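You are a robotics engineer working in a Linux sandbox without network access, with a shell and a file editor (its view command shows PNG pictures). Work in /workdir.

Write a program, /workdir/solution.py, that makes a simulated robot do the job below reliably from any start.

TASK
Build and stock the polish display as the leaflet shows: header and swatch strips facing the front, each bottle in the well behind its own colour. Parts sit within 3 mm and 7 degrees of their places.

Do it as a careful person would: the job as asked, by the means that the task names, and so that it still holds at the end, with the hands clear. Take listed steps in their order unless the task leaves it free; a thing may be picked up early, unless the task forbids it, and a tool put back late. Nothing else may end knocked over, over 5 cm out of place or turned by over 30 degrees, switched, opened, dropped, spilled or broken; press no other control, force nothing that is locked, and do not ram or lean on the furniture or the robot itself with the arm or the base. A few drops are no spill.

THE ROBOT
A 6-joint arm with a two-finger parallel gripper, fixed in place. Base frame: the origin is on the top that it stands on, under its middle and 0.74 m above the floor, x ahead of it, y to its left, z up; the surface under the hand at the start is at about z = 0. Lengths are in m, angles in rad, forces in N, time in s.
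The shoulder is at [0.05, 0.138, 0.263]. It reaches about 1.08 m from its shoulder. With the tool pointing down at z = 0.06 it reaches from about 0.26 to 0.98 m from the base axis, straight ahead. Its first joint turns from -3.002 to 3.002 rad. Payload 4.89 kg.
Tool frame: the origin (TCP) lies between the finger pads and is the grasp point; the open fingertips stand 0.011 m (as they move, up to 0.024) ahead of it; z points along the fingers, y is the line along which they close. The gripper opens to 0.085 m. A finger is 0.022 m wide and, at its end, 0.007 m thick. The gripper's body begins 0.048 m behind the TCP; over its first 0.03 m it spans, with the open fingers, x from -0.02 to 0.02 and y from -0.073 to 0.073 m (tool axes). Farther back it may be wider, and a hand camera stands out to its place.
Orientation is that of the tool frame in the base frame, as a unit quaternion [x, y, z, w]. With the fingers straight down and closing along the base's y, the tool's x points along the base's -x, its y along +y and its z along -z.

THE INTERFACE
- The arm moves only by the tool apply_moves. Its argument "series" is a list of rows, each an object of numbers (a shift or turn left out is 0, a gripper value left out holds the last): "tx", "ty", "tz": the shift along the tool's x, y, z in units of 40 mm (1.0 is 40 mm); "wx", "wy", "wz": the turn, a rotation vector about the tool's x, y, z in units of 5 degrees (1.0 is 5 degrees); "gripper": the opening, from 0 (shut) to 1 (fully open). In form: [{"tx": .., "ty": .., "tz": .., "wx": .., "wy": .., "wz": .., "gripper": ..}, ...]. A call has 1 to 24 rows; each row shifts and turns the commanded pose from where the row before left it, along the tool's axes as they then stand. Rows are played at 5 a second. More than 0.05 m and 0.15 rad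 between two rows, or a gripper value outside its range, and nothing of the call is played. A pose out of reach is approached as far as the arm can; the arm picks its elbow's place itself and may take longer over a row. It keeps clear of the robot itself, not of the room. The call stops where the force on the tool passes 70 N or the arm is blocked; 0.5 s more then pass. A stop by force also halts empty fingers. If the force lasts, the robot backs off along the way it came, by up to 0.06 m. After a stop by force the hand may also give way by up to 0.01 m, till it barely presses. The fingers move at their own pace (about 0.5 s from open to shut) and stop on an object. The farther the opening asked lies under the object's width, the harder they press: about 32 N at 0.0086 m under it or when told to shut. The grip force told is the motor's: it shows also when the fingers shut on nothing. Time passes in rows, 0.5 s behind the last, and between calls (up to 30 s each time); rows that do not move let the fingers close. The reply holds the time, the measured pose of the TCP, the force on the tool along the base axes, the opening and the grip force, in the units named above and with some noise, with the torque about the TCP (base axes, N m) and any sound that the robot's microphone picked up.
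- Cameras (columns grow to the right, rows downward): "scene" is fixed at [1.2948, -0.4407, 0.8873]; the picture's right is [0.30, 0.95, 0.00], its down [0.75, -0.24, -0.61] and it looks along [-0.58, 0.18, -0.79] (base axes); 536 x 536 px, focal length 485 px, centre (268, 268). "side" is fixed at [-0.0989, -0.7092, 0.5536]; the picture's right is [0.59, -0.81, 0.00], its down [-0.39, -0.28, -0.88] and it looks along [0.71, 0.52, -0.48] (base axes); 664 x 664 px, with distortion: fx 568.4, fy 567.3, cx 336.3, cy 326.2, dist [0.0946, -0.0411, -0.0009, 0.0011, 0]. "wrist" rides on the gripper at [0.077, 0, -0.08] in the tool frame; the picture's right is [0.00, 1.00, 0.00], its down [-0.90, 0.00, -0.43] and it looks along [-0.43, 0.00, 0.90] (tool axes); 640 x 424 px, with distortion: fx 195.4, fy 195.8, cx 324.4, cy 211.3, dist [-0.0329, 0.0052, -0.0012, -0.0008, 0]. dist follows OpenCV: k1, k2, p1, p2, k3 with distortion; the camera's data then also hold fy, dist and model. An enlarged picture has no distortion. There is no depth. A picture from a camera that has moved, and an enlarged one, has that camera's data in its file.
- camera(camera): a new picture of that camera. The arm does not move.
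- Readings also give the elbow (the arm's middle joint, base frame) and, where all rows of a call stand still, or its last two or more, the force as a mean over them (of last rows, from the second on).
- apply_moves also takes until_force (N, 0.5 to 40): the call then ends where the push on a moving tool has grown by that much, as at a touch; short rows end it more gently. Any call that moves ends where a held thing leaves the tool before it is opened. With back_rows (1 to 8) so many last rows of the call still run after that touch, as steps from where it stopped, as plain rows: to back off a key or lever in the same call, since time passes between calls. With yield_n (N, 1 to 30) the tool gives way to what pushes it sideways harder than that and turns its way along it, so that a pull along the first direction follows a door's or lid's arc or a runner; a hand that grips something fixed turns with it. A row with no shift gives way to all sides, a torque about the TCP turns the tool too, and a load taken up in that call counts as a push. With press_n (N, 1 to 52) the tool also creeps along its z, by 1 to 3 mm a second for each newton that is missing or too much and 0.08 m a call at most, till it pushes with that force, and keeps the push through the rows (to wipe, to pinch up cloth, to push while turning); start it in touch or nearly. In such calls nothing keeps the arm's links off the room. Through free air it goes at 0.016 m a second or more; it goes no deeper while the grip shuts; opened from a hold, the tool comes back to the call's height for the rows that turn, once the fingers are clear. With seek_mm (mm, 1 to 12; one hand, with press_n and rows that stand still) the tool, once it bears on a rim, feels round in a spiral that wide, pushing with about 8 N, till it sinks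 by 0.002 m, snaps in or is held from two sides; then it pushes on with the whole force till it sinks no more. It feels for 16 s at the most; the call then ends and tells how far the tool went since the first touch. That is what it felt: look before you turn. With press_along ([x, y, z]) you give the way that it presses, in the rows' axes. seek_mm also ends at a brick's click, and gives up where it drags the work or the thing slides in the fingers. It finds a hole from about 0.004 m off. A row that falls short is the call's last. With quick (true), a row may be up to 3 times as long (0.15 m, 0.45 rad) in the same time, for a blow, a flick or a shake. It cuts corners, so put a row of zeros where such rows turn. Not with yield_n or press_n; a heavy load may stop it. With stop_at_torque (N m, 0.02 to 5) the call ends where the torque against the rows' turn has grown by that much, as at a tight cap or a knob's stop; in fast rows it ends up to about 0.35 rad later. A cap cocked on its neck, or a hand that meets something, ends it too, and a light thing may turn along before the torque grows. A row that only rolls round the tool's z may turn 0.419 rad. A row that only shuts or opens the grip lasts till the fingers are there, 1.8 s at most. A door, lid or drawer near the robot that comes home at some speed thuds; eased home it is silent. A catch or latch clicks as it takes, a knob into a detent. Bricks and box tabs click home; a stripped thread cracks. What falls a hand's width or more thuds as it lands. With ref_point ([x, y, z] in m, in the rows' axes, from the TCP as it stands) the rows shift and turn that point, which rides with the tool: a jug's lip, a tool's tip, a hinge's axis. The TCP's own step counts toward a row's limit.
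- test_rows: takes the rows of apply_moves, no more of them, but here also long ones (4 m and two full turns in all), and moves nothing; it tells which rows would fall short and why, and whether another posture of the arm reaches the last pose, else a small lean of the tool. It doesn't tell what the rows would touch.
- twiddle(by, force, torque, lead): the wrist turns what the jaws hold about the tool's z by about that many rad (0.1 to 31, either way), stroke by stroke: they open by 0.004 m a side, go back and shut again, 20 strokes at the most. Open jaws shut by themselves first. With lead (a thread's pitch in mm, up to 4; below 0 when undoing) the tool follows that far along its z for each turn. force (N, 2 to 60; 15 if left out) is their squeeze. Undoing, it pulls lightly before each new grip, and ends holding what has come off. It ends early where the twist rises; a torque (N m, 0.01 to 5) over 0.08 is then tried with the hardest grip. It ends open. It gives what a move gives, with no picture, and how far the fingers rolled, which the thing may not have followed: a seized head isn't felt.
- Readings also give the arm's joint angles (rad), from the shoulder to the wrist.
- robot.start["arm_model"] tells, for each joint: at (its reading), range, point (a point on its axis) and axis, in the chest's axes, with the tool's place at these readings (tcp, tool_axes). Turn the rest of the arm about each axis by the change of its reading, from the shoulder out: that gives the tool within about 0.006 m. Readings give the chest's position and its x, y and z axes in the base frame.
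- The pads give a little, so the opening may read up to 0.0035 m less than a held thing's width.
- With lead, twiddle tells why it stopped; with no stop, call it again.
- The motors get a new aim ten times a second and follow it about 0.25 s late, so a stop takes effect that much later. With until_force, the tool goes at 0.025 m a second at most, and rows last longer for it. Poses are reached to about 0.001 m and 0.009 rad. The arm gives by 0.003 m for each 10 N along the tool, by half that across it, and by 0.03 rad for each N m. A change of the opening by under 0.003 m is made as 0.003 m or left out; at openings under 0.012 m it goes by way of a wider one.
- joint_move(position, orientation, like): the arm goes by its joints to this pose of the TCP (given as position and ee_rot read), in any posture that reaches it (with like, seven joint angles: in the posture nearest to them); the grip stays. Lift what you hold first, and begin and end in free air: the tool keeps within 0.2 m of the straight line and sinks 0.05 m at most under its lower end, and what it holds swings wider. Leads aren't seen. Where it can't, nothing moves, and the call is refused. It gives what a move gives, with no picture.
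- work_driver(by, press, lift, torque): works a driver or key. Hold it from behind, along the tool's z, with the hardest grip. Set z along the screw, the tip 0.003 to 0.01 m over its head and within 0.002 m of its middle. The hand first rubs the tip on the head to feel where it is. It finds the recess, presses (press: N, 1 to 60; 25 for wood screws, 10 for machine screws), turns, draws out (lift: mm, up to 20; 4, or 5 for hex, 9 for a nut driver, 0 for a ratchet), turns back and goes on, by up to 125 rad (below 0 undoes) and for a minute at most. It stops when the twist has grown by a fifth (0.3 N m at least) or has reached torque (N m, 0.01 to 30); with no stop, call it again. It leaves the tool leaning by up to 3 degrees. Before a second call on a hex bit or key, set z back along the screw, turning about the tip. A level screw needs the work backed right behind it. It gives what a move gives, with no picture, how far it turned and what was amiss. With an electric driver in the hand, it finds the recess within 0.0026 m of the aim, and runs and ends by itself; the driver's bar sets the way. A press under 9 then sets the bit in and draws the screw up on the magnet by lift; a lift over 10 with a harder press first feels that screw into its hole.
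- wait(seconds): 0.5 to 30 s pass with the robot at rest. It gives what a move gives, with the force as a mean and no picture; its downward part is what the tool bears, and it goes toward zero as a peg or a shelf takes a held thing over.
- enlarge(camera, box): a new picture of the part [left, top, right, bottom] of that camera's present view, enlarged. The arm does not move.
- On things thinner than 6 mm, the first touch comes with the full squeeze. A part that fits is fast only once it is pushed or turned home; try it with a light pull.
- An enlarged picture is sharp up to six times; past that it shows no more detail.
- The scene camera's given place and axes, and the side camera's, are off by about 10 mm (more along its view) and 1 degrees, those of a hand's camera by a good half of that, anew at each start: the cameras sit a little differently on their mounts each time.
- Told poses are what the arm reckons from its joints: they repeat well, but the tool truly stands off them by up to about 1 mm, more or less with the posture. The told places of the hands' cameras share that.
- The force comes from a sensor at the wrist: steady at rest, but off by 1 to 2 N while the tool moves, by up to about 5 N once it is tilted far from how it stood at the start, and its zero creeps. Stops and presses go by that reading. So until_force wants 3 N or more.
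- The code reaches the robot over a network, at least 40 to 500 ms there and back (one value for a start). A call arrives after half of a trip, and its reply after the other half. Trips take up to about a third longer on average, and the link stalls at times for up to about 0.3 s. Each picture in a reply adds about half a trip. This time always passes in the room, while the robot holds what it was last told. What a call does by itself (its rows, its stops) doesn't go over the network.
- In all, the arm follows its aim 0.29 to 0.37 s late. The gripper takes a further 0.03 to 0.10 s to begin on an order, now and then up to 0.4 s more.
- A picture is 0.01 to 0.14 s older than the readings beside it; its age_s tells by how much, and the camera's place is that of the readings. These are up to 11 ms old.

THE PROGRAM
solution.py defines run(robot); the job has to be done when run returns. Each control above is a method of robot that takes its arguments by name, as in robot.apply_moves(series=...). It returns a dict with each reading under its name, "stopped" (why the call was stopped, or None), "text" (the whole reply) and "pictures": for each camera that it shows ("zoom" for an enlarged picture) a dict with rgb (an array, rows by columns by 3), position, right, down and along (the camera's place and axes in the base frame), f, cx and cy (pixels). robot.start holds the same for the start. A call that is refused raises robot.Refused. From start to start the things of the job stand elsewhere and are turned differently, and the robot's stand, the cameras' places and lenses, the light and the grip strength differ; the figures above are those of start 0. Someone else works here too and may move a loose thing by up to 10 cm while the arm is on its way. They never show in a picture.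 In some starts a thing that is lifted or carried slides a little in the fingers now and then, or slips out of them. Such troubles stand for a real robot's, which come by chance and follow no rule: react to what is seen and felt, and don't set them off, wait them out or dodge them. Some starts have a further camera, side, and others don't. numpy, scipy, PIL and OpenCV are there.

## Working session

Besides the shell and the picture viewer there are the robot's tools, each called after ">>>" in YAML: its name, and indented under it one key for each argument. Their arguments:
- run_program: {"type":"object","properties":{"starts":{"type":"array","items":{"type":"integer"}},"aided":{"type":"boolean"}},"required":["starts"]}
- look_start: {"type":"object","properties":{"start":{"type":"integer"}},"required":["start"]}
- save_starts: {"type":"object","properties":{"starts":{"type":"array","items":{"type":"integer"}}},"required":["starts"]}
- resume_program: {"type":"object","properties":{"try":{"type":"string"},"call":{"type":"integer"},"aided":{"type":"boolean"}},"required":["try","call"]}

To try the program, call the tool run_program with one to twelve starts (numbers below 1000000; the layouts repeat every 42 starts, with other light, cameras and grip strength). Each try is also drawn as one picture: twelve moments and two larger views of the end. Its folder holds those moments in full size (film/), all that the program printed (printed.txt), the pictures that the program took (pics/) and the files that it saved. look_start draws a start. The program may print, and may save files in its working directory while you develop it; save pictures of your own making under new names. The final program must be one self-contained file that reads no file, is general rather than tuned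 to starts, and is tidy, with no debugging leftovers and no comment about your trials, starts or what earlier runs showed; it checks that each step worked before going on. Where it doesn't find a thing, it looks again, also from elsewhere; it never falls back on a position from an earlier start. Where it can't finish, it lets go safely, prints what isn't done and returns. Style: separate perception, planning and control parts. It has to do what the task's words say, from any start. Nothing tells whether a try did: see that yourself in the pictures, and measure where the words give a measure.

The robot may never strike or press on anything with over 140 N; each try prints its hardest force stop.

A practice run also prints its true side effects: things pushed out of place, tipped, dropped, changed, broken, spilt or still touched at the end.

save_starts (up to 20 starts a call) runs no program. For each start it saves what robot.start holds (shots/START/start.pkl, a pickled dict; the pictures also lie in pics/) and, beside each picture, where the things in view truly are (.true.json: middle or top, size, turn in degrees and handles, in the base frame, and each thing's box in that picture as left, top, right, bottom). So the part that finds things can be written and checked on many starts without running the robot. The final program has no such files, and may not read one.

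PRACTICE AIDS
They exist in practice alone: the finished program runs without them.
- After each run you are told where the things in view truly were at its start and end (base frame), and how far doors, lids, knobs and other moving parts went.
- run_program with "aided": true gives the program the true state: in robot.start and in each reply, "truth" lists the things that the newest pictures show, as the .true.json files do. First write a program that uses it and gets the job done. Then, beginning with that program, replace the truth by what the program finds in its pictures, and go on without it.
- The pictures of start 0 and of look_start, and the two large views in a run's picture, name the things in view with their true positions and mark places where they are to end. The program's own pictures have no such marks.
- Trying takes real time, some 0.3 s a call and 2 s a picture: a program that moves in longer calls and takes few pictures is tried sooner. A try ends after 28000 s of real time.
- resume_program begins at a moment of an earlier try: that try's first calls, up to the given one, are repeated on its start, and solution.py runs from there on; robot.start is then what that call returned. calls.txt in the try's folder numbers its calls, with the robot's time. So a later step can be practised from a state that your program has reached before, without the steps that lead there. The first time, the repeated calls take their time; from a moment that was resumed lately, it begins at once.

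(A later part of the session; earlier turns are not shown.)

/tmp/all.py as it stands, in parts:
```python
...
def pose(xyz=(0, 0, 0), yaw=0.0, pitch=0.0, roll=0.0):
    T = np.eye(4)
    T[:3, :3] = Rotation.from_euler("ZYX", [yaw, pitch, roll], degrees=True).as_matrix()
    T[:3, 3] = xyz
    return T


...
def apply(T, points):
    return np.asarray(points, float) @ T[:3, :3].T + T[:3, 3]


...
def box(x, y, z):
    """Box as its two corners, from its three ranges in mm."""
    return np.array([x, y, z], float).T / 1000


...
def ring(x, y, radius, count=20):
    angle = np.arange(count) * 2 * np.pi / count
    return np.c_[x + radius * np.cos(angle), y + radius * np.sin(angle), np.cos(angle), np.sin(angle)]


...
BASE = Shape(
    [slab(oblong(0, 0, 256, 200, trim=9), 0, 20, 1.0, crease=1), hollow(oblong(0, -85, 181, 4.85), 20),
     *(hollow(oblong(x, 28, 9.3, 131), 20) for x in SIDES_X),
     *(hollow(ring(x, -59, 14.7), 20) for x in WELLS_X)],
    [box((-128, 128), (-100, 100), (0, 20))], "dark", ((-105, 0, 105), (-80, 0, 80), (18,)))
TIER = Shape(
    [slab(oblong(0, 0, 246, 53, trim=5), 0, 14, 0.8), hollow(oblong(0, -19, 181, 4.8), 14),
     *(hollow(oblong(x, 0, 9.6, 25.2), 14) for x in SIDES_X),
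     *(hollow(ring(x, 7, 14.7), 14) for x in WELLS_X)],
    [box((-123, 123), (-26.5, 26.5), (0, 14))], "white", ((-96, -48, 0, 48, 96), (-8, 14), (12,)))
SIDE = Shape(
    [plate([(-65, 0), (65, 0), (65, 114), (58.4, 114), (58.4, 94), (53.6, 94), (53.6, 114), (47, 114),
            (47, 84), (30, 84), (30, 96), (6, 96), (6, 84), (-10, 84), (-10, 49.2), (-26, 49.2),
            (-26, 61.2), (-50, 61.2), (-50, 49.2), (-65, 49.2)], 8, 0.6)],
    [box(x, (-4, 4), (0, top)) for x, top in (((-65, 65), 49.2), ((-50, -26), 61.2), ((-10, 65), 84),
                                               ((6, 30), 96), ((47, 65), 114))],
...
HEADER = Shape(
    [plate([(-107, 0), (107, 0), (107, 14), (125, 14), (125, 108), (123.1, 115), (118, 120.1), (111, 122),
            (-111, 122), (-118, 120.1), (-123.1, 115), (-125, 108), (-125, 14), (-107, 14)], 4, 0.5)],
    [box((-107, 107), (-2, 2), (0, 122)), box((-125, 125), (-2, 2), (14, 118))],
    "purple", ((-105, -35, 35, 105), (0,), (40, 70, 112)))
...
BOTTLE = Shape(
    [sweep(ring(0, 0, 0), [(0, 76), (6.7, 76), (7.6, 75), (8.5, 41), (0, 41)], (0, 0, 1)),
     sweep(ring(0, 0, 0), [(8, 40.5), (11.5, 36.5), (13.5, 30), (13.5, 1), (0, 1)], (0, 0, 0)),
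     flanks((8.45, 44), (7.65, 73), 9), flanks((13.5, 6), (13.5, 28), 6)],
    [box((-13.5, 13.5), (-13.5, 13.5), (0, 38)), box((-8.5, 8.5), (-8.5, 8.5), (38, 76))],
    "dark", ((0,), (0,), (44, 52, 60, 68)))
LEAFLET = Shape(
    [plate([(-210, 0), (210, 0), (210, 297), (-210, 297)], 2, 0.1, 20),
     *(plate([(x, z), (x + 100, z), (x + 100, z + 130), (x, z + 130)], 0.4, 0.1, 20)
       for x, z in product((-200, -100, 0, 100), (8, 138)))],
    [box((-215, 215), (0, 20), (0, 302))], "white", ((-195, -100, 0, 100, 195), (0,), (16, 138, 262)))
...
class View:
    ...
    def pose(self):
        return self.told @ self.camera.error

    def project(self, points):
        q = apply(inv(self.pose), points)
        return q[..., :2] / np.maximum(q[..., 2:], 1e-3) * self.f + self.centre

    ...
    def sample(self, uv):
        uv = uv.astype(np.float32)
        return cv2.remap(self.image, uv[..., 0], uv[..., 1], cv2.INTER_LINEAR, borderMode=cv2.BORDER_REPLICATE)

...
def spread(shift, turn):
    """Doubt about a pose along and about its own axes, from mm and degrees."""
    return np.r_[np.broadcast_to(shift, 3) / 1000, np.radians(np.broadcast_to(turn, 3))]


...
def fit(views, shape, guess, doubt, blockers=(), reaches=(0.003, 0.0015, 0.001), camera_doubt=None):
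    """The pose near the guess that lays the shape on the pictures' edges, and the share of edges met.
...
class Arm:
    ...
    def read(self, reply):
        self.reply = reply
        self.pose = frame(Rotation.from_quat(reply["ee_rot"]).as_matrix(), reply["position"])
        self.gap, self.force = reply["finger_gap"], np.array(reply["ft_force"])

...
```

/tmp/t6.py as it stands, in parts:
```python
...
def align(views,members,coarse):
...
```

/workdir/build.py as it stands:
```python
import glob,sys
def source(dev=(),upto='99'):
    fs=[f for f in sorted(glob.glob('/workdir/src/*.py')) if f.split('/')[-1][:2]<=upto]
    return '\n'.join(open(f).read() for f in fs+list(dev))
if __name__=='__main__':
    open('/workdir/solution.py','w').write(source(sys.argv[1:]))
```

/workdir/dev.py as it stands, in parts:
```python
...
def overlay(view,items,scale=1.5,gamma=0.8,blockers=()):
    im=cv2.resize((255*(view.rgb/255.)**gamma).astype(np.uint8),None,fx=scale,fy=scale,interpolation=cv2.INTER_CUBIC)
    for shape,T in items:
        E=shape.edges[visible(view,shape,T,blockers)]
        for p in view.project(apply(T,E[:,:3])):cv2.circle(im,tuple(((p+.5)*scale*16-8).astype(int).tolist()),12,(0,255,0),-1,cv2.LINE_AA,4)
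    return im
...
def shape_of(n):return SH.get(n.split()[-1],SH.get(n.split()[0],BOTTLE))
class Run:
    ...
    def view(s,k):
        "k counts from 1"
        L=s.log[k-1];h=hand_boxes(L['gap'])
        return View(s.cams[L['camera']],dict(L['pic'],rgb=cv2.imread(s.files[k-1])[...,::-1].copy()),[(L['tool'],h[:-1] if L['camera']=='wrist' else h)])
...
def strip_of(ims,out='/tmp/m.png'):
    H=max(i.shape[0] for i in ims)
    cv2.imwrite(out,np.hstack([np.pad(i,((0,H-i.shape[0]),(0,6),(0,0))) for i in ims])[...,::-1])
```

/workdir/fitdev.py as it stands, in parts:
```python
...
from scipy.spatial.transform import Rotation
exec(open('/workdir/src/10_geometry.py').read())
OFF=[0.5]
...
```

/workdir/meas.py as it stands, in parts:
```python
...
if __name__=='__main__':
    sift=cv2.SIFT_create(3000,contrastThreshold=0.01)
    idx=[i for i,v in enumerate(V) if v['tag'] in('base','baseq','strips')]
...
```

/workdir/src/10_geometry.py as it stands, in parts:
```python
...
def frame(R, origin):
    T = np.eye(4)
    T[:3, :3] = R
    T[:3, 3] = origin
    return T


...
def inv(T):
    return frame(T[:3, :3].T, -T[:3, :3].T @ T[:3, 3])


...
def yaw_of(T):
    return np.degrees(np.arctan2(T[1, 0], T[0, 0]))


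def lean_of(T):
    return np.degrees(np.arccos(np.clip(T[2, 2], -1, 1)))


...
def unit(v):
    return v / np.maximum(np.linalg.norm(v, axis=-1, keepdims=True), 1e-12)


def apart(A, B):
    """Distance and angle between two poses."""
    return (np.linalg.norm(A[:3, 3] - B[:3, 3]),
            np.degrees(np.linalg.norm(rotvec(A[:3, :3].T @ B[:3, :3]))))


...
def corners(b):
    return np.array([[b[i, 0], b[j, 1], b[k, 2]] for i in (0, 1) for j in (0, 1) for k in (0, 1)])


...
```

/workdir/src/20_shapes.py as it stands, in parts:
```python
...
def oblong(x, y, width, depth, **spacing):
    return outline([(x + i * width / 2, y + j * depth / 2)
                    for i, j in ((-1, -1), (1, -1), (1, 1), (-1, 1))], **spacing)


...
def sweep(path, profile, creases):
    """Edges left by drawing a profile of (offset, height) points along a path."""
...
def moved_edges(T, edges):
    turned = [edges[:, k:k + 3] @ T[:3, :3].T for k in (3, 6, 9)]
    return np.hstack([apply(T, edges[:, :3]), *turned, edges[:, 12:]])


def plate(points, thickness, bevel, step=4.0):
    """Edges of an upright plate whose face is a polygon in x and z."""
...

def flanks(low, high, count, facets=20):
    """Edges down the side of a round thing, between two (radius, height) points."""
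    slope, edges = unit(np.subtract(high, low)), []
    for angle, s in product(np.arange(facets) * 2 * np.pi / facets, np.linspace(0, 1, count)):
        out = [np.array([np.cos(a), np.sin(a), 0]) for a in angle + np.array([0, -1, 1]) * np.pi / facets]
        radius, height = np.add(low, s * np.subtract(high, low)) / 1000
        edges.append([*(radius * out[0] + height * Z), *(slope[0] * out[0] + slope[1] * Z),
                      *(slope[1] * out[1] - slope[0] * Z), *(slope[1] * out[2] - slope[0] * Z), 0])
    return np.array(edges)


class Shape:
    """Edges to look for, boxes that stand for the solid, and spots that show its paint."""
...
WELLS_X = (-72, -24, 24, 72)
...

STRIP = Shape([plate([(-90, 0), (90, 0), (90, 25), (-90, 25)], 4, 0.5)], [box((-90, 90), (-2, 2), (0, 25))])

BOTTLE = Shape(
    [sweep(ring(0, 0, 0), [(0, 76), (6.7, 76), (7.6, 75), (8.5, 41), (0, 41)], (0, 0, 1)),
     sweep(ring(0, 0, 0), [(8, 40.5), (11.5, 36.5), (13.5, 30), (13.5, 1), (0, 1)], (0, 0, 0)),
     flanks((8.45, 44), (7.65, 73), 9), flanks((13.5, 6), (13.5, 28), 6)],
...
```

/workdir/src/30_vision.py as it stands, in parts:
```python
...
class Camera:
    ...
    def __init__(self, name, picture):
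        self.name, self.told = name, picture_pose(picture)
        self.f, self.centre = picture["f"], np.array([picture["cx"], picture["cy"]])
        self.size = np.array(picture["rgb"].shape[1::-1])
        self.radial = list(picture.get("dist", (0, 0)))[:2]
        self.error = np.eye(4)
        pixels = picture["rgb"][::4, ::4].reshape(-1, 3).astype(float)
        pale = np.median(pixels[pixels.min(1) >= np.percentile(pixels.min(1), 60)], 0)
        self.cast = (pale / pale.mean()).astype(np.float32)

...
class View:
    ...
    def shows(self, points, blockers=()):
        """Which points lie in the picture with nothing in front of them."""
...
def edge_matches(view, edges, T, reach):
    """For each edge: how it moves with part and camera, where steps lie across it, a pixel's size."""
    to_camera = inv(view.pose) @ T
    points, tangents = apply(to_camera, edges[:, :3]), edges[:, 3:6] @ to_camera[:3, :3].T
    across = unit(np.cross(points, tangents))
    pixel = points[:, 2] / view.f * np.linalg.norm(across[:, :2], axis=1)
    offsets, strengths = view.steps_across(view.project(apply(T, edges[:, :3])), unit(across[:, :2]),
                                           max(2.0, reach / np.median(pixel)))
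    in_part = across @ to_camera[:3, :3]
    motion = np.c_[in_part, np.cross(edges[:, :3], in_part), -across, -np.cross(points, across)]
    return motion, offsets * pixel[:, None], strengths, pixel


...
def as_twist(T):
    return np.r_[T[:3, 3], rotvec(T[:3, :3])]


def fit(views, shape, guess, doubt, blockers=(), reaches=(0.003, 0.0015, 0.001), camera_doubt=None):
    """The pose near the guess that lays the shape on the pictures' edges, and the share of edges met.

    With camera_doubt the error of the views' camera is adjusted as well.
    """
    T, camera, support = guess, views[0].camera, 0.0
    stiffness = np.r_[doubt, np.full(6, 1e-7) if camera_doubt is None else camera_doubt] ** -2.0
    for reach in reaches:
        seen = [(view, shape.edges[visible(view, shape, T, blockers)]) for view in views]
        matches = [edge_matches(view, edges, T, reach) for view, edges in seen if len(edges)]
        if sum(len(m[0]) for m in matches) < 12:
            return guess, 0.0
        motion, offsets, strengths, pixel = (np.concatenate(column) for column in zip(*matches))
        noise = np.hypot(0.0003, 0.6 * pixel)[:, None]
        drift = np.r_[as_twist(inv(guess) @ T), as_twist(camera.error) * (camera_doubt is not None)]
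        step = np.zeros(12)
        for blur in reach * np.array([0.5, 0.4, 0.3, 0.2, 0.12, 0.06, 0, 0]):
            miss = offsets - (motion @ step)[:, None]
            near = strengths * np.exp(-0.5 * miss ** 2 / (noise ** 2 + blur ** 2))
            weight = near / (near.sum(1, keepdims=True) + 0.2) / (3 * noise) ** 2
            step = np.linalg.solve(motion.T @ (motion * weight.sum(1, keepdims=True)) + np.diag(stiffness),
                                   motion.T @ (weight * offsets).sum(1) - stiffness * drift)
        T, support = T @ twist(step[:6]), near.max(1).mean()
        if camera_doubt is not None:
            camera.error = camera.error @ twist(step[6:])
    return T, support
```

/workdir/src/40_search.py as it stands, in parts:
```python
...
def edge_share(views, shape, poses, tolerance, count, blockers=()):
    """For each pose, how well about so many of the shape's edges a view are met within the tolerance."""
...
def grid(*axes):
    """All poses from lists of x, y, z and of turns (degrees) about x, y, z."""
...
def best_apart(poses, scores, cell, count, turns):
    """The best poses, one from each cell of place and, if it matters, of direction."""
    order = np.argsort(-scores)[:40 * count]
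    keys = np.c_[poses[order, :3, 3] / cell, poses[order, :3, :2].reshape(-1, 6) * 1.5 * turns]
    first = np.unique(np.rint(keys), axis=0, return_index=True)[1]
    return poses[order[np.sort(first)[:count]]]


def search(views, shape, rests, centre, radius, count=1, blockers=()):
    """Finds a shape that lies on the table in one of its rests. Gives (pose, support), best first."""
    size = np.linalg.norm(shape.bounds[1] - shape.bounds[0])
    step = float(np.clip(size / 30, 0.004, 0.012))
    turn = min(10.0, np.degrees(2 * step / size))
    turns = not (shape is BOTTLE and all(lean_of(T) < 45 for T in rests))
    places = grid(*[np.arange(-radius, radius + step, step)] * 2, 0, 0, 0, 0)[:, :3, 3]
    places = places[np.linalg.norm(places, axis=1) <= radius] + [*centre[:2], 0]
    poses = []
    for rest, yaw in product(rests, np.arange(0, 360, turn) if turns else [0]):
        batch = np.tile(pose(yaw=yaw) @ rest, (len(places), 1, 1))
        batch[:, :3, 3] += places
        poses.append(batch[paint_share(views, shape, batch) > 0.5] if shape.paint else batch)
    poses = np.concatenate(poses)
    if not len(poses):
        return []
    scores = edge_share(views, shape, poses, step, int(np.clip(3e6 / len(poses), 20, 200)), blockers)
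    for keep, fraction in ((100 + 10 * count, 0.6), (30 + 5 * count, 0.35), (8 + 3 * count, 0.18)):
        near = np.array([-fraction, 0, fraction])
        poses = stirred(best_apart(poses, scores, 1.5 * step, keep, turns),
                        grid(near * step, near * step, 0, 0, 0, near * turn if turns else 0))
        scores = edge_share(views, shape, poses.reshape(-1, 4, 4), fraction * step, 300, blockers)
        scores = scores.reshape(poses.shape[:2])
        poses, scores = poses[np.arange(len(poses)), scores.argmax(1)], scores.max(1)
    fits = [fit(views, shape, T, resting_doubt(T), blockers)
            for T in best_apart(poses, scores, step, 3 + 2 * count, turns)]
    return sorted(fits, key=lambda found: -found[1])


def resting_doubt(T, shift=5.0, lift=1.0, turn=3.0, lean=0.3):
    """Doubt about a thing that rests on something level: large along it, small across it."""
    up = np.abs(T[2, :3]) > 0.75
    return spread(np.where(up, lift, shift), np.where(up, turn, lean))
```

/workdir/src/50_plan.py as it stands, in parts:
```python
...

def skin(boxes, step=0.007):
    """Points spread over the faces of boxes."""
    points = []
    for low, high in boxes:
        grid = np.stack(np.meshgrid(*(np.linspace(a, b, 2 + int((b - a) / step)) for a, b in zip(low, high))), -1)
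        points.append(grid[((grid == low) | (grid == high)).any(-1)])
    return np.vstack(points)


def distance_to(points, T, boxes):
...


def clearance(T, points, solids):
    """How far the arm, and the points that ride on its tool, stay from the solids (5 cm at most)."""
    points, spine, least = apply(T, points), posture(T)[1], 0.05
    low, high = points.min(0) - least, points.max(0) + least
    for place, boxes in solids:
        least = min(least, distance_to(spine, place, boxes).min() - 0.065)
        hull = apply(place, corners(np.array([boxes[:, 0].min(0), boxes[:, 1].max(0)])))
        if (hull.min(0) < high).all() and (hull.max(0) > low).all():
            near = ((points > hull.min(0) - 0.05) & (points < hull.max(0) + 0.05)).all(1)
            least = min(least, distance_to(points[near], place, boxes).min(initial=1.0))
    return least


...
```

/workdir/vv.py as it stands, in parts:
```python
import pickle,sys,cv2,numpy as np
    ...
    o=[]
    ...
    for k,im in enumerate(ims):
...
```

>>> run_program:
  starts: [0]
  aided: true

```text
start 0: the program ran to its end; ended at 198 s after 164 calls; force stops 0; side effects: none; picture: runs/015_start0/film.png
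truly, at the start (base frame, m): display base middle [0.625, -0.099, 0.01], turned 8.0 degrees; stepped side middle [0.914, -0.127, 0.061], turned 4.0 degrees; display tier middle [0.977, -0.327, 0.023], turned 4.0 degrees; stepped side middle [1.017, -0.174, 0.061], turned 4.0 degrees; display tier middle [0.972, -0.244, 0.023], turned 4.0 degrees; header panel middle [0.96, -0.071, 0.065], turned 4.0 degrees; red lacquer bottle middle [0.212, -0.064, 0.042], turned 1.0 degrees; pink lacquer bottle middle [0.362, -0.079, 0.042], turned 131.0 degrees; orange lacquer bottle middle [0.296, -0.278, 0.042], turned 1.0 degrees; yellow lacquer bottle middle [0.216, -0.208, 0.042], turned 1.0 degrees; cream swatch strip middle [0.633, -0.254, 0.017], turned -1.0 degrees; purple lacquer bottle middle [0.374, -0.276, 0.042], turned 1.0 degrees; blue lacquer bottle middle [0.294, -0.206, 0.042], turned 1.0 degrees; teal lacquer bottle middle [0.214, -0.136, 0.042], turned 1.0 degrees; green lacquer bottle middle [0.292, -0.134, 0.042], turned 1.0 degrees; silver swatch strip middle [0.631, -0.322, 0.017], turned -1.0 degrees
truly, at the end (base frame, m): display base middle [0.625, -0.099, 0.01], turned 8.0 degrees; stepped side middle [0.914, -0.127, 0.061], turned 4.0 degrees; display tier middle [0.977, -0.327, 0.023], turned 4.0 degrees; stepped side middle [1.017, -0.174, 0.061], turned 4.0 degrees; display tier middle [0.972, -0.244, 0.023], turned 4.0 degrees; header panel middle [0.96, -0.071, 0.065], turned 4.0 degrees; red lacquer bottle middle [0.212, -0.064, 0.042], turned 1.0 degrees; pink lacquer bottle middle [0.362, -0.079, 0.042], turned 131.0 degrees; orange lacquer bottle middle [0.296, -0.278, 0.042], turned 1.0 degrees; yellow lacquer bottle middle [0.216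, -0.208, 0.042], turned 1.0 degrees; cream swatch strip middle [0.633, -0.254, 0.017], turned -1.0 degrees; purple lacquer bottle middle [0.374, -0.276, 0.042], turned 1.0 degrees; blue lacquer bottle middle [0.294, -0.206, 0.042], turned 1.0 degrees; teal lacquer bottle middle [0.214, -0.136, 0.042], turned 1.0 degrees; green lacquer bottle middle [0.292, -0.134, 0.042], turned 1.0 degrees; silver swatch strip middle [0.631, -0.322, 0.017], turned -1.0 degrees
```

```bash
cd /workdir && python - <<'E'
import pickle,numpy as np
np.set_printoptions(precision=2,suppress=True,linewidth=200)
o=pickle.load(open('runs/015_start0/probe.pkl','rb'))
s=np.repeat([1e3,57.3],3)
for n,cols in (('y',[1]),('rz',[5]),('down',[0,1,2]),('rx',[3]),('jump',[1,5])):
    a=np.array([l[0] for l in o[n]])*s;b=np.array([l[1] for l in o[n]])*s
    print(n)
    for c in cols: print(' aim',a[:,c]);print(' got',b[:,c])
    print(' others sd',(b-a).std(0),'mean',(b-a).mean(0))
F=np.array([l[2] for l in o['y']]);T=np.array([l[3] for l in o['y']]);print(F.std(0),T.std(0))
E
```

```text
y
 aim [0.  0.2 0.4 0.6 0.8 1.  1.2 1.4 1.6 1.8 2.  2.2 2.4 2.6 2.4 2.2 2.  1.8 1.6 1.4 1.2 1.  0.8 0.6 0.4 0.2 0. ]
 got [-0.26 -0.26 -0.26  0.77  0.77  0.77  0.78  0.78  1.59  1.59  1.59  1.58  1.59  2.71  2.71  1.67  1.67  1.67  1.67  1.67  0.89  0.89  0.89  0.89  0.89 -0.05 -0.05]
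 others sd [0.18 0.33 0.09 0.01 0.04 0.05] mean [ 0.4  -0.17 -0.09  0.15 -0.2   0.11]
rz
 aim [0.  0.1 0.2 0.3 0.4 0.5 0.6 0.7 0.8 0.9 1.  1.1 1.  0.8 0.6 0.4 0.2 0. ]
 got [0.15 0.15 0.15 0.45 0.45 0.45 0.45 0.45 0.92 0.92 0.92 0.92 0.92 0.92 0.92 0.47 0.47 0.04]
 others sd [0.05 0.03 0.04 0.11 0.15 0.14] mean [ 0.57 -0.14  0.09 -0.04 -0.03  0.03]
down
 aim [ 0.   -0.58 -1.16 -1.74 -2.33 -2.91 -3.49 -4.07 -4.65 -5.23 -5.81 -6.4  -6.98 -7.56]
 got [ 0.56  0.13 -0.61 -1.09 -1.76 -2.15 -2.77 -3.35 -4.09 -4.47 -5.25 -5.69 -6.33 -6.79]
 aim [0. 0. 0. 0. 0. 0. 0. 0. 0. 0. 0. 0. 0. 0.]
 got [-0.05 -0.04 -0.15 -0.33 -0.14  0.03  0.06 -0.15 -0.05 -0.05 -0.14  0.14 -0.03  0.04]
 aim [ 0.    1.6   3.19  4.79  6.39  7.99  9.58 11.18 12.78 14.38 15.97 17.57 19.17 20.77]
 got [ 0.2   1.11  3.4   4.07  6.28  8.26  9.1  10.91 12.98 14.02 15.86 17.72 18.55 20.73]
 others sd [0.08 0.11 0.33 0.   0.   0.  ] mean [ 0.66 -0.06 -0.15  0.17 -0.06  0.04]
rx
 aim [0.   0.15 0.3  0.45 0.6  0.75 0.9  1.05 1.2  1.35]
 got [0.17 0.17 0.17 0.17 0.61 0.61 0.61 1.07 1.07 1.07]
 others sd [0.04 0.05 0.04 0.15 0.08 0.12] mean [ 0.48  0.23 -0.32 -0.1   0.02  0.18]
jump
 aim [0.  0.  0.  0.3 0.  0.6 0.  0.9 0.  1.2 0.  1.5]
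 got [ 0.28  0.27  0.17  0.28  0.02  0.2   0.19  1.23 -0.1   1.36 -0.07  1.36]
 aim [2. 0. 2. 0. 2. 0. 2. 0. 2. 0. 2. 0.]
 got [1.98 0.33 1.86 0.02 2.11 0.37 2.   0.24 2.   0.15 2.   0.15]
 others sd [0.27 0.21 0.26 0.08 0.08 0.15] mean [ 0.23  0.06 -0.27  0.05  0.06  0.1 ]
[0.36 0.21 0.45] [0.03 0.05 0.01]
```

```bash
cd /workdir && python - <<'E'
import re
p='src/20_shapes.py';s=open(p).read()
s=s.replace('''STRIP = Shape([plate([(-90, 0), (90, 0), (90, 25), (-90, 25)], 4, 0.5)], [box((-90, 90), (-2, 2), (0, 25))])
''','''STRIP = Shape(
    [plate([(-90, 0), (90, 0), (90, 25), (-90, 25)], 4, 0.5),
     *(printed(oblong(x, 16, 32, 13, trim=5), -2) for x in WELLS_X)],
    [box((-90, 90), (-2, 2), (0, 25))])
''')
s=s.replace('''def flanks(''','''def printed(path, y):
    """Edges of a patch on an upright face that looks to the front."""
    return moved_edges(pose(roll=90), sweep(path, [(-1, -y), (0, -y), (1, -y)], (1,)))


def flanks(''')
open(p,'w').write(s)
E
cat > /tmp/t8.py <<'E'
exec(open('/workdir/dev.py').read())
R=Run('014_start21')
exec(open('/tmp/t6.py').read().split("if __name__")[0].split('\n',1)[1])
parts=R.log[21]['parts'];members=[(T,shape_of(n)) for n,T,f in parts]
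for ks in((22,23,24),(25,26,27)): align([R.view(k) for k in ks],members,True)
ims=[]
for k in(160,161):
    L=R.log[k-1];V=[R.view(j) for j in(159,160,161)]
    T,s=fit(V,STRIP,L['tool']@L['hold'],spread(2,1));print(s)
    v=R.view(k);ims.append(cv2.resize(overlay(v,[(STRIP,T)],1.5),(700,700)))
v=R.view(23);H=[p for p in parts if p[0]=='header'][0][1]
x,z=np.meshgrid(np.arange(-125,125,0.5),np.arange(122,0,-0.5))
v=R.view(18)
im=v.sample(v.project(apply(H,np.stack([x,0*x-2,z],-1)/1000)));ims.append((np.clip(im,0,1)**.7*255).astype(np.uint8))
strip_of(ims)
E
python /tmp/t8.py
```

```text
0.7340364128608923
0.7340364128608923
```

View /tmp/m.png

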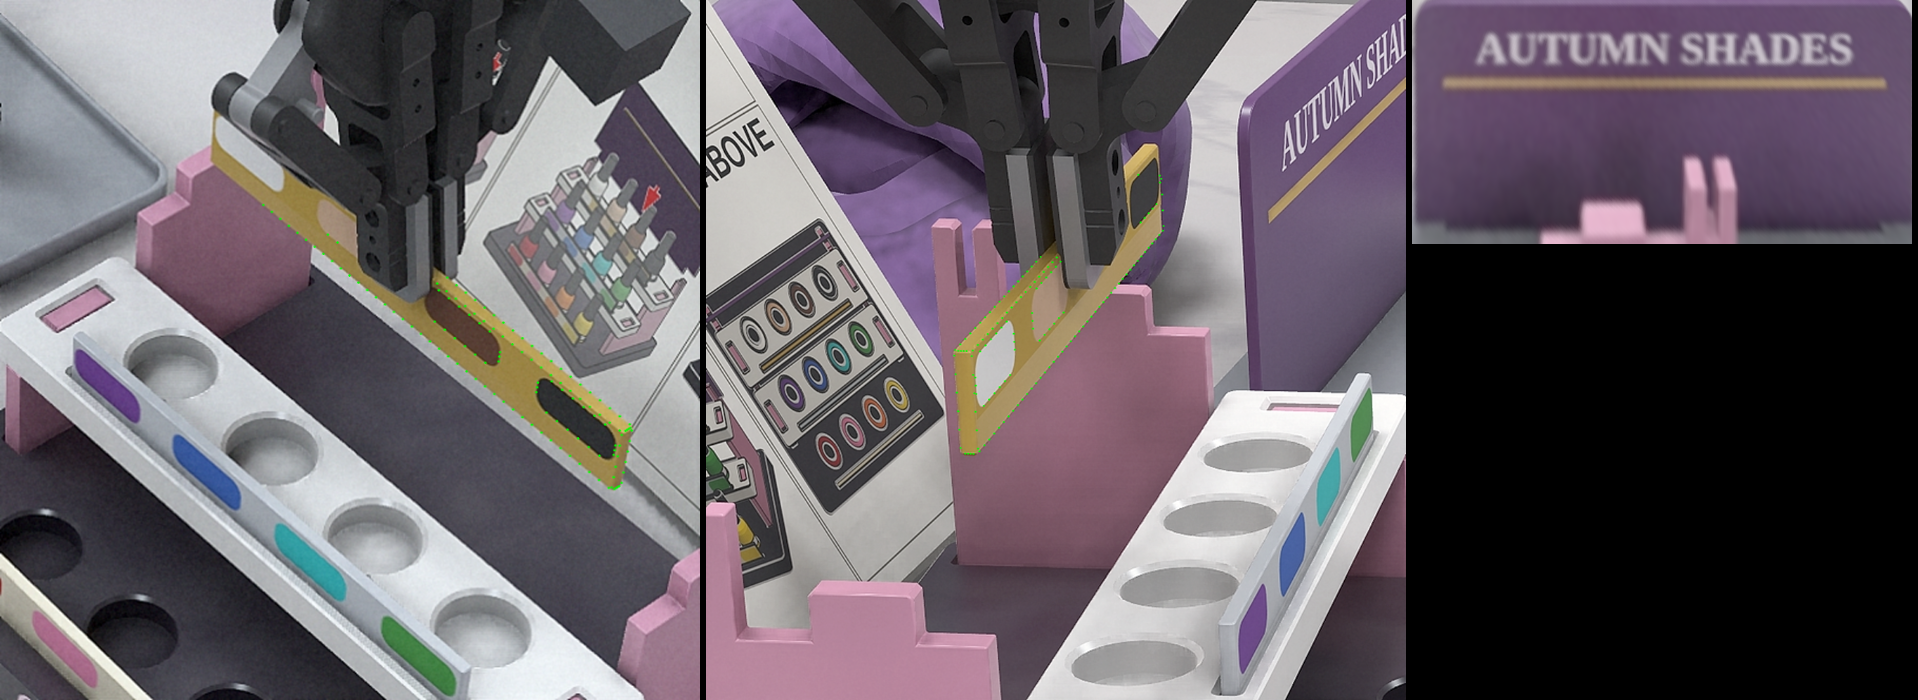

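```bash
cd /workdir && python - <<'E'
p='src/30_vision.py';s=open(p).read()
s=s.replace('''        self.error = np.eye(4)
''','''        self.error, self.slack = np.eye(4), 0.0003 if name == "wrist" else 0.0004
''')
s=s.replace('''    return motion, offsets * pixel[:, None], strengths, pixel
''','''    return motion, offsets * pixel[:, None], strengths, np.hypot(view.camera.slack, 0.6 * pixel)[:, None]
''')
s=s.replace("where steps lie across it, a pixel's size.","where steps lie across it, how clear and how sure.")
s=s.replace('''        motion, offsets, strengths, pixel = (np.concatenate(column) for column in zip(*matches))
        noise = np.hypot(0.0003, 0.6 * pixel)[:, None]
''','''        motion, offsets, strengths, noise = (np.concatenate(column) for column in zip(*matches))
''')
s=s.replace('''    T, camera, support = guess, views[0].camera, 0.0
''','''    T, support = guess, 0.0
''')
s=s.replace('''        drift = np.r_[as_twist(inv(guess) @ T), as_twist(camera.error) * (camera_doubt is not None)]
''','''        camera = views[0].camera
        drift = np.r_[as_twist(inv(guess) @ T), as_twist(camera.error) * (camera_doubt is not None)]
''')
open(p,'w').write(s)

p='src/40_search.py';s=open(p).read()
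s=s.replace('def search(views, shape, rests, centre, radius, count=1, blockers=()):','def search(views, shape, rests, centre, radius, count=1, blockers=(), **doubts):')
s=s.replace('fits = [fit(views, shape, T, resting_doubt(T), blockers)','fits = [fit(views, shape, T, resting_doubt(T, **doubts), blockers)')
s=s.replace('lift=1.0, turn=3.0','lift=2.0, turn=3.0')
s+='''

def trace_slide(views, shape, guess, pivot, turn, doubt, blockers):
    """Finds a shape that may have slid in the pivot's x-z plane and turned about it. Gives (pose, support)."""
    shifts = np.arange(-0.016, 0.0161, 0.002)
    poses = pivot @ grid(shifts, 0, shifts, 0, np.linspace(-turn, turn, 25), 0) @ inv(pivot) @ guess
    scores = edge_share(views, shape, poses, 0.0015, 250, blockers)
    fits = [fit(views, shape, T, doubt, blockers, (0.002, 0.001, 0.001))
            for T in (guess, *best_apart(poses, scores, 0.004, 4, True))]
    return max(fits, key=lambda found: found[1] - 0.002 * np.dot(apart(guess, found[0]), (1000, 1)))


def align_camera(views, shape, blockers):
    """Adjusts a fixed camera, which may be off by degrees, so that it sees the shape at the origin."""
    camera, place = views[0].camera, views[0].told
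    camera.error = np.eye(4)
    for span, step in ((3.5, 0.25), (0.4, 0.08)):
        turns = np.arange(-span, span + 1e-6, step)
        changes = grid(0, 0, 0, turns, turns, np.linspace(-1.5, 1.5, 7) + 0 * span)
        place = views[0].pose
        scores = edge_share(views, shape, place @ changes @ inv(place), 0.036 * step, 500, blockers)
        camera.error = camera.error @ inv(changes[scores.argmax()])
    return fit(views, shape, np.eye(4), spread(0.001, 0.0001), blockers,
               (0.008, 0.005, 0.003, 0.002, 0.001, 0.001), spread(12, 1.2))[1]


# ----------------------------------------------------------------------------
# Perception: colours, kept as logarithms so that light adds a constant
# ----------------------------------------------------------------------------
def colour_at(views, T, points, normals, blockers):
    """The middle colour of points (mm) on a part, over the views that face them; NaN if none does."""
    points = apply(T, np.array(points) / 1000)
    normals = np.broadcast_to(normals, points.shape) @ T[:3, :3].T
    samples = []
    for view in views:
        squareness = (unit(view.pose[:3, 3] - points) * normals).sum(1)
        shown = view.shows(points + 0.003 * normals, blockers) & (squareness > 0.25)
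        colours = view.sample(view.project(points)[None])[0]
        samples.extend(np.repeat(colours[shown], np.rint(4 * squareness[shown]).astype(int), 0))
    return np.log(np.median(samples, 0) + 0.06) if samples else np.full(3, np.nan)


def face_colour(views, T, xs, zs, blockers):
    return colour_at(views, T, list(product(xs, [-2], zs)), -Y, blockers)


def swatch_colours(views, T, blockers):
    return np.array([face_colour(views, T, x + np.arange(-10, 11, 5), (14, 16, 18), blockers) for x in WELLS_X])


def strip_colour(views, T, blockers):
    return face_colour(views, T, (-50, -46, -2, 2, 46, 50), (12, 16, 20), blockers)


def lacquer_colour(views, T, blockers):
    out = np.c_[ring(0, 0, 1)[:, :2], np.zeros(20)]
    bands = ((13.5, 25, 0.0), (13.5, 28, 0.0), (13.0, 31.5, 0.3), (12.2, 34, 0.3))
    return colour_at(views, T, np.vstack([out * radius + Z * z for radius, z, _ in bands]),
                     np.vstack([unit(out + Z * up) for _, _, up in bands]), blockers)


def print_contrast(views, shape, T, blockers):
    """How far the print on a strip's or the header's front stands out from its ground; NaN if unseen."""
    if shape is STRIP:
        marks, ground = swatch_colours(views, T, blockers), strip_colour(views, T, blockers)
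    else:
        marks, ground = (face_colour(views, T, range(-100, 101, 10), zs, blockers) for zs in ((79.5, 81.5), (68, 72)))
    steps = np.linalg.norm(np.atleast_2d(marks) - ground, axis=1)
    return steps[np.isfinite(steps)].mean() if np.isfinite(steps).any() else np.nan


def match_colours(these, those):
    """For each of these colours, which of those is the same."""
    def features(colours):
        colours = np.nan_to_num(np.array(colours), nan=np.nanmean(colours))
        light = colours.mean(1, keepdims=True)
        return np.c_[colours - light, 0.8 * (light - light.mean())]

    return linear_sum_assignment(((features(these)[:, None] - features(those)) ** 2).sum(2))[1]
'''
s=s.replace("np.linspace(-1.5, 1.5, 7) + 0 * span","np.linspace(-1, 1, 7) * min(2.5, 3 * span)").replace("    camera, place = views[0].camera, views[0].told\n","    camera = views[0].camera\n")
open(p,'w').write(s)
E
cat > src/45_world.py <<'E'

# ----------------------------------------------------------------------------
# Perception: what stands where
# ----------------------------------------------------------------------------
class Kind:
    """A sort of part: how it is found and how it is handled. Given in mm and degrees.

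    levels: heights at which it may stand; support: the share of its edges that a picture must meet;
    width and opening: its size across the fingers, and their gap round it;
    spots: where the fingertips may go (x, z); tilt: the favoured tilt of the hand;
    hover: the height over its seat from which it is lined up.
    """

    def __init__(self, name, shape, count=1, levels=(0,), support=0.3, width=0, opening=0, spots=(), tilt=0, hover=0):
        self.name, self.shape, self.count, self.support, self.tilt = name, shape, count, support, tilt
        self.rests, self.spots = [pose((0, 0, z / 1000)) for z in levels], np.array(spots) / 1000
        self.width, self.opening, self.hover = width / 1000, opening / 1000, hover / 1000


BASES, LEAFLETS = Kind("base", BASE), Kind("leaflet", LEAFLET)
HEADERS = Kind("header", HEADER, 1, (4,), 0.40, 4, 20, [(0, 98)], 25, 54)
SIDES = Kind("side", SIDE, 2, (4,), 0.34, 8, 22, [(4, 70), (16, 72)], 5, 36)
TIERS = Kind("tier", TIER, 2, (2, 17), 0.38, 53, 64, [(0, 1.5), (-20, 1.5), (20, 1.5)], 0, 56)
BOTTLES = Kind("bottle", BOTTLE, 12, (3, 17), 0.35, 16.8, 32, [(0, 48)], 10, 88)
STRIPS = Kind("strip", STRIP, 3, (4,), 0.42, 4, 18, [(0, 13)], 10, 30)
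LOOSE_KINDS = (HEADERS, SIDES, TIERS, BOTTLES, STRIPS)


class Part:
    """A thing on the table. Once fitted, place is where it belongs in the base's frame."""

    def __init__(self, kind, T, support=0.0, views=()):
        self.kind, self.shape, self.pose, self.support, self.views = kind, kind.shape, T, support, list(views)
        self.place = self.colour = None

    def extent(self, margin=0.008):
        return apply(self.pose, corners(self.shape.bounds + [[-margin], [margin]]))

    def overlaps(self, other):
        if apart(self.pose, other.pose)[0] > 0.3:
            return False
        return distance_to(apply(self.pose, skin(self.shape.cores)), other.pose, other.shape.boxes).min() < 0.001


def assembly(parts, origin):
    """The parts as one shape in the origin's frame."""
    return Shape([moved_edges(inv(origin) @ p.pose, p.shape.edges) for p in parts], BASE.boxes)


class World:
    """The parts as last seen. Its methods take pictures that were made already and move nothing."""

    def __init__(self):
        self.parts, self.base, self.leaflet = [], None, None

    def loose(self, kind):
        return [p for p in self.parts if p.kind is kind and p.place is None]

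    def fitted(self):
        return [p for p in self.parts if p.place is not None]

    def others(self, without):
        return [p for p in (*self.parts, self.leaflet) if p and p not in without]

    def solids(self, *without):
        return [(p.pose, p.shape.boxes) for p in self.others(without)]

    def blockers(self, *without):
        return [(p.pose, p.shape.cores) for p in self.others(without) if p is not self.leaflet]

    def find_base(self, views, centre, radius):
        """Likely bases, best first, in pictures whose camera is not adjusted yet."""
        found = search(views, BASE, BASES.rests, centre, radius, 2, lift=15, lean=1.5)
        return [Part(BASES, pose((*T[:2, 3], 0), yaw_of(T)), support) for T, support in found
                if support > BASES.support]

    def adjust_wrist(self, views):
        """Fits the wrist camera's mount and the base together, from pictures of the base from all sides."""
        level = pose((*self.base.pose[:2, 3], 0), yaw_of(self.base.pose))
        reaches = (0.003, 0.0015, 0.001, 0.001)
        if len(views) < 5:
            reaches = (0.024, 0.016, 0.012, 0.008, 0.005, *reaches)
        self.base.pose, self.base.support = fit(views, BASE, level, spread((20, 20, 1), (0.05, 0.05, 5)),
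                                                reaches=reaches, camera_doubt=spread(8, 1))
        return self.base.support > BASES.support

    def adjust_fixed(self, views):
        """Fits a fixed camera's mount to the parts; False if it does not see them."""
        shape = assembly(self.parts, np.eye(4))
        return bool(views) and align_camera(views, shape, self.blockers()) > 0.25

    def find_leaflet(self, views):
        found = search(views, LEAFLET, [pose(roll=-30)], self.base.pose[:3, 3], 0.35, 2)
        self.leaflet = Part(LEAFLETS, *found[0]) if found and found[0][1] > 0.2 else None

    def sight(self, views, kind, centre, radius):
        """Everything in the pictures that looks like a part of this kind."""
        found = search(views, kind.shape, kind.rests, centre, radius, kind.count,
                       [(p.pose, p.shape.cores) for p in self.fitted()])
        return [Part(kind, T, support, views) for T, support in found if support > kind.support]

    def choose(self, sightings, wanted, gone=()):
        """The clearest sightings that run into nothing else, as many of each kind as wanted."""
        chosen = []
        for part in sorted(sightings, key=lambda p: (LOOSE_KINDS.index(p.kind), -p.support)):
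            if (sum(p.kind is part.kind for p in chosen) < wanted.count(part.kind)
                    and not any(part.overlaps(p) for p in (*self.others(gone), *chosen))):
                chosen.append(part)
        return chosen

    def study(self, part, more_views=()):
        """Settles a newly found part's pose, the way that it faces, and its colour."""
        views, blockers = [*part.views, *more_views], self.blockers(part)
        if part.kind in (STRIPS, HEADERS):
            ways = [part.pose, part.pose @ pose(yaw=180)]
            contrasts = [print_contrast(views, part.shape, T, blockers) for T in ways]
            part.pose = ways[np.argmax(np.nan_to_num(contrasts, nan=0.25))]
            log("  contrast", part.kind.name, np.array(contrasts))  # dev
        part.pose, part.support = fit(views, part.shape, part.pose, resting_doubt(part.pose), blockers)
        if part.kind in (STRIPS, BOTTLES):
            read = strip_colour if part.kind is STRIPS else lacquer_colour
            part.colour = read(views, part.pose, blockers)

    def confirm(self, part, views):
        """Refines the pose of a part that is about to be taken; False if it is not there."""
        upright = lean_of(part.pose) < 1
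        doubt = spread((5, 5, 0.3), (0.3, 0.1, 3)) if upright else spread(1, 1)
        T, support = fit(views, part.shape, part.pose, doubt, self.blockers(part))
        log("  confirm", ps(inv(part.pose) @ T), round(support, 2))  # dev
        if support > part.kind.support:
            part.pose = T
        return support > part.kind.support

    def track_held(self, part, views, pads):
        """Follows a part that may have slid between the finger pads; False if it is not seen."""
        part.pose, part.support = trace_slide(views, part.shape, part.pose, pads, 30 if part.kind is BOTTLES else 12,
                                              spread((2, 1, 2), (0.4, 1.5, 0.7)), self.blockers(part))
        return part.support > 0.25

    def track_released(self, part, views):
        """Follows a part that was let go at its seat and may have stuck above it; False if it is not seen."""
        middle = part.pose @ pose(part.shape.bounds.mean(0))
        part.pose, part.support = trace_slide(views, part.shape, part.pose, middle, 12,
                                              spread(2, (1.5, 1.5, 1)), self.blockers(part))
        return part.support > 0.25

    def shift_display(self, T):
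        motion = T @ inv(self.base.pose)
        for part in self.fitted():
            part.pose = motion @ part.pose

    def track_display(self, views):
        """Follows small shifts of the base with all that is on it; False if it is not there."""
        T, support = fit(views, assembly(self.fitted(), self.base.pose), self.base.pose,
                         spread((5, 5, 0.1), (0.02, 0.02, 3)), self.blockers(), (0.005, 0.003, 0.0015, 0.001))
        log("  display", ps(inv(self.base.pose) @ T), round(support, 2))  # dev
        if support > BASES.support:
            self.shift_display(T)
        return support > BASES.support

    def find_display(self, views):
        shape = assembly(self.fitted(), self.base.pose)
        found = search(views, shape, [pose(self.base.pose[:3, 3] * Z)], self.base.pose[:3, 3], 0.16, 2, lift=0.3, lean=0.05)
        if found and found[0][1] > BASES.support:
            self.shift_display(found[0][0])
        return bool(found) and found[0][1] > BASES.support

    def track_play(self, part, views):
        """Refines where a fitted part stands within the play of its seat."""
        T, support = fit(views, part.shape, part.pose, spread((0.6, 0.6, 0.1), (0.15, 0.1, 0.3)),
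                         self.blockers(part), (0.0015, 0.001))
        log("  play", part.kind.name, ps(inv(self.base.pose @ part.place) @ T), round(support, 2))  # dev
        if support > 0.3:
            part.pose = T

    def misfit(self, part, place):
        """How far the part is from the place: at its worst corner's height, at its middle, and in angle."""
        error = inv(self.base.pose @ place) @ part.pose
        foot = corners(part.shape.bounds * [1, 1, 0])
        middle = part.shape.bounds.mean(0)
        angle = lean_of(error) if part.kind is BOTTLES else apart(np.eye(4), error)[1]
        return apply(error, foot)[:, 2].max(), np.linalg.norm(apply(error, middle) - middle), angle
E
python - <<'E'
import re
p='/workdir/src/50_plan.py';s=open(p).read()
i=s.index('def skin(');j=s.index('def clearance(')
blk=s[i:j];s=s[:i]+s[j:];open(p,'w').write(s)
p='/workdir/src/10_geometry.py';s=open(p).read()
open(p,'w').write(s.rstrip('\n')+'\n\n\n'+blk.rstrip('\n').replace('grid','mesh').replace('meshmesh','meshgrid')+'\n')
E
tail -16 src/10_geometry.py
```

```text
    near, far = np.minimum(a, b).max(2), np.maximum(a, b).min(2)
    return ((near < far) & (near < 1) & (far > 0)).any(1)


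def skin(boxes, step=0.007):
    """Points spread over the faces of boxes."""
    points = []
    for low, high in boxes:
        mesh = np.stack(np.meshgrid(*(np.linspace(a, b, 2 + int((b - a) / step)) for a, b in zip(low, high))), -1)
        points.append(mesh[((mesh == low) | (mesh == high)).any(-1)])
    return np.vstack(points)


def distance_to(points, T, boxes):
    beyond = np.abs(apply(inv(T), points)[:, None] - boxes.mean(1)) - (boxes[:, 1] - boxes[:, 0]) / 2
    return (np.linalg.norm(np.maximum(beyond, 0), axis=2) + np.minimum(beyond.max(2), 0)).min(1)
```

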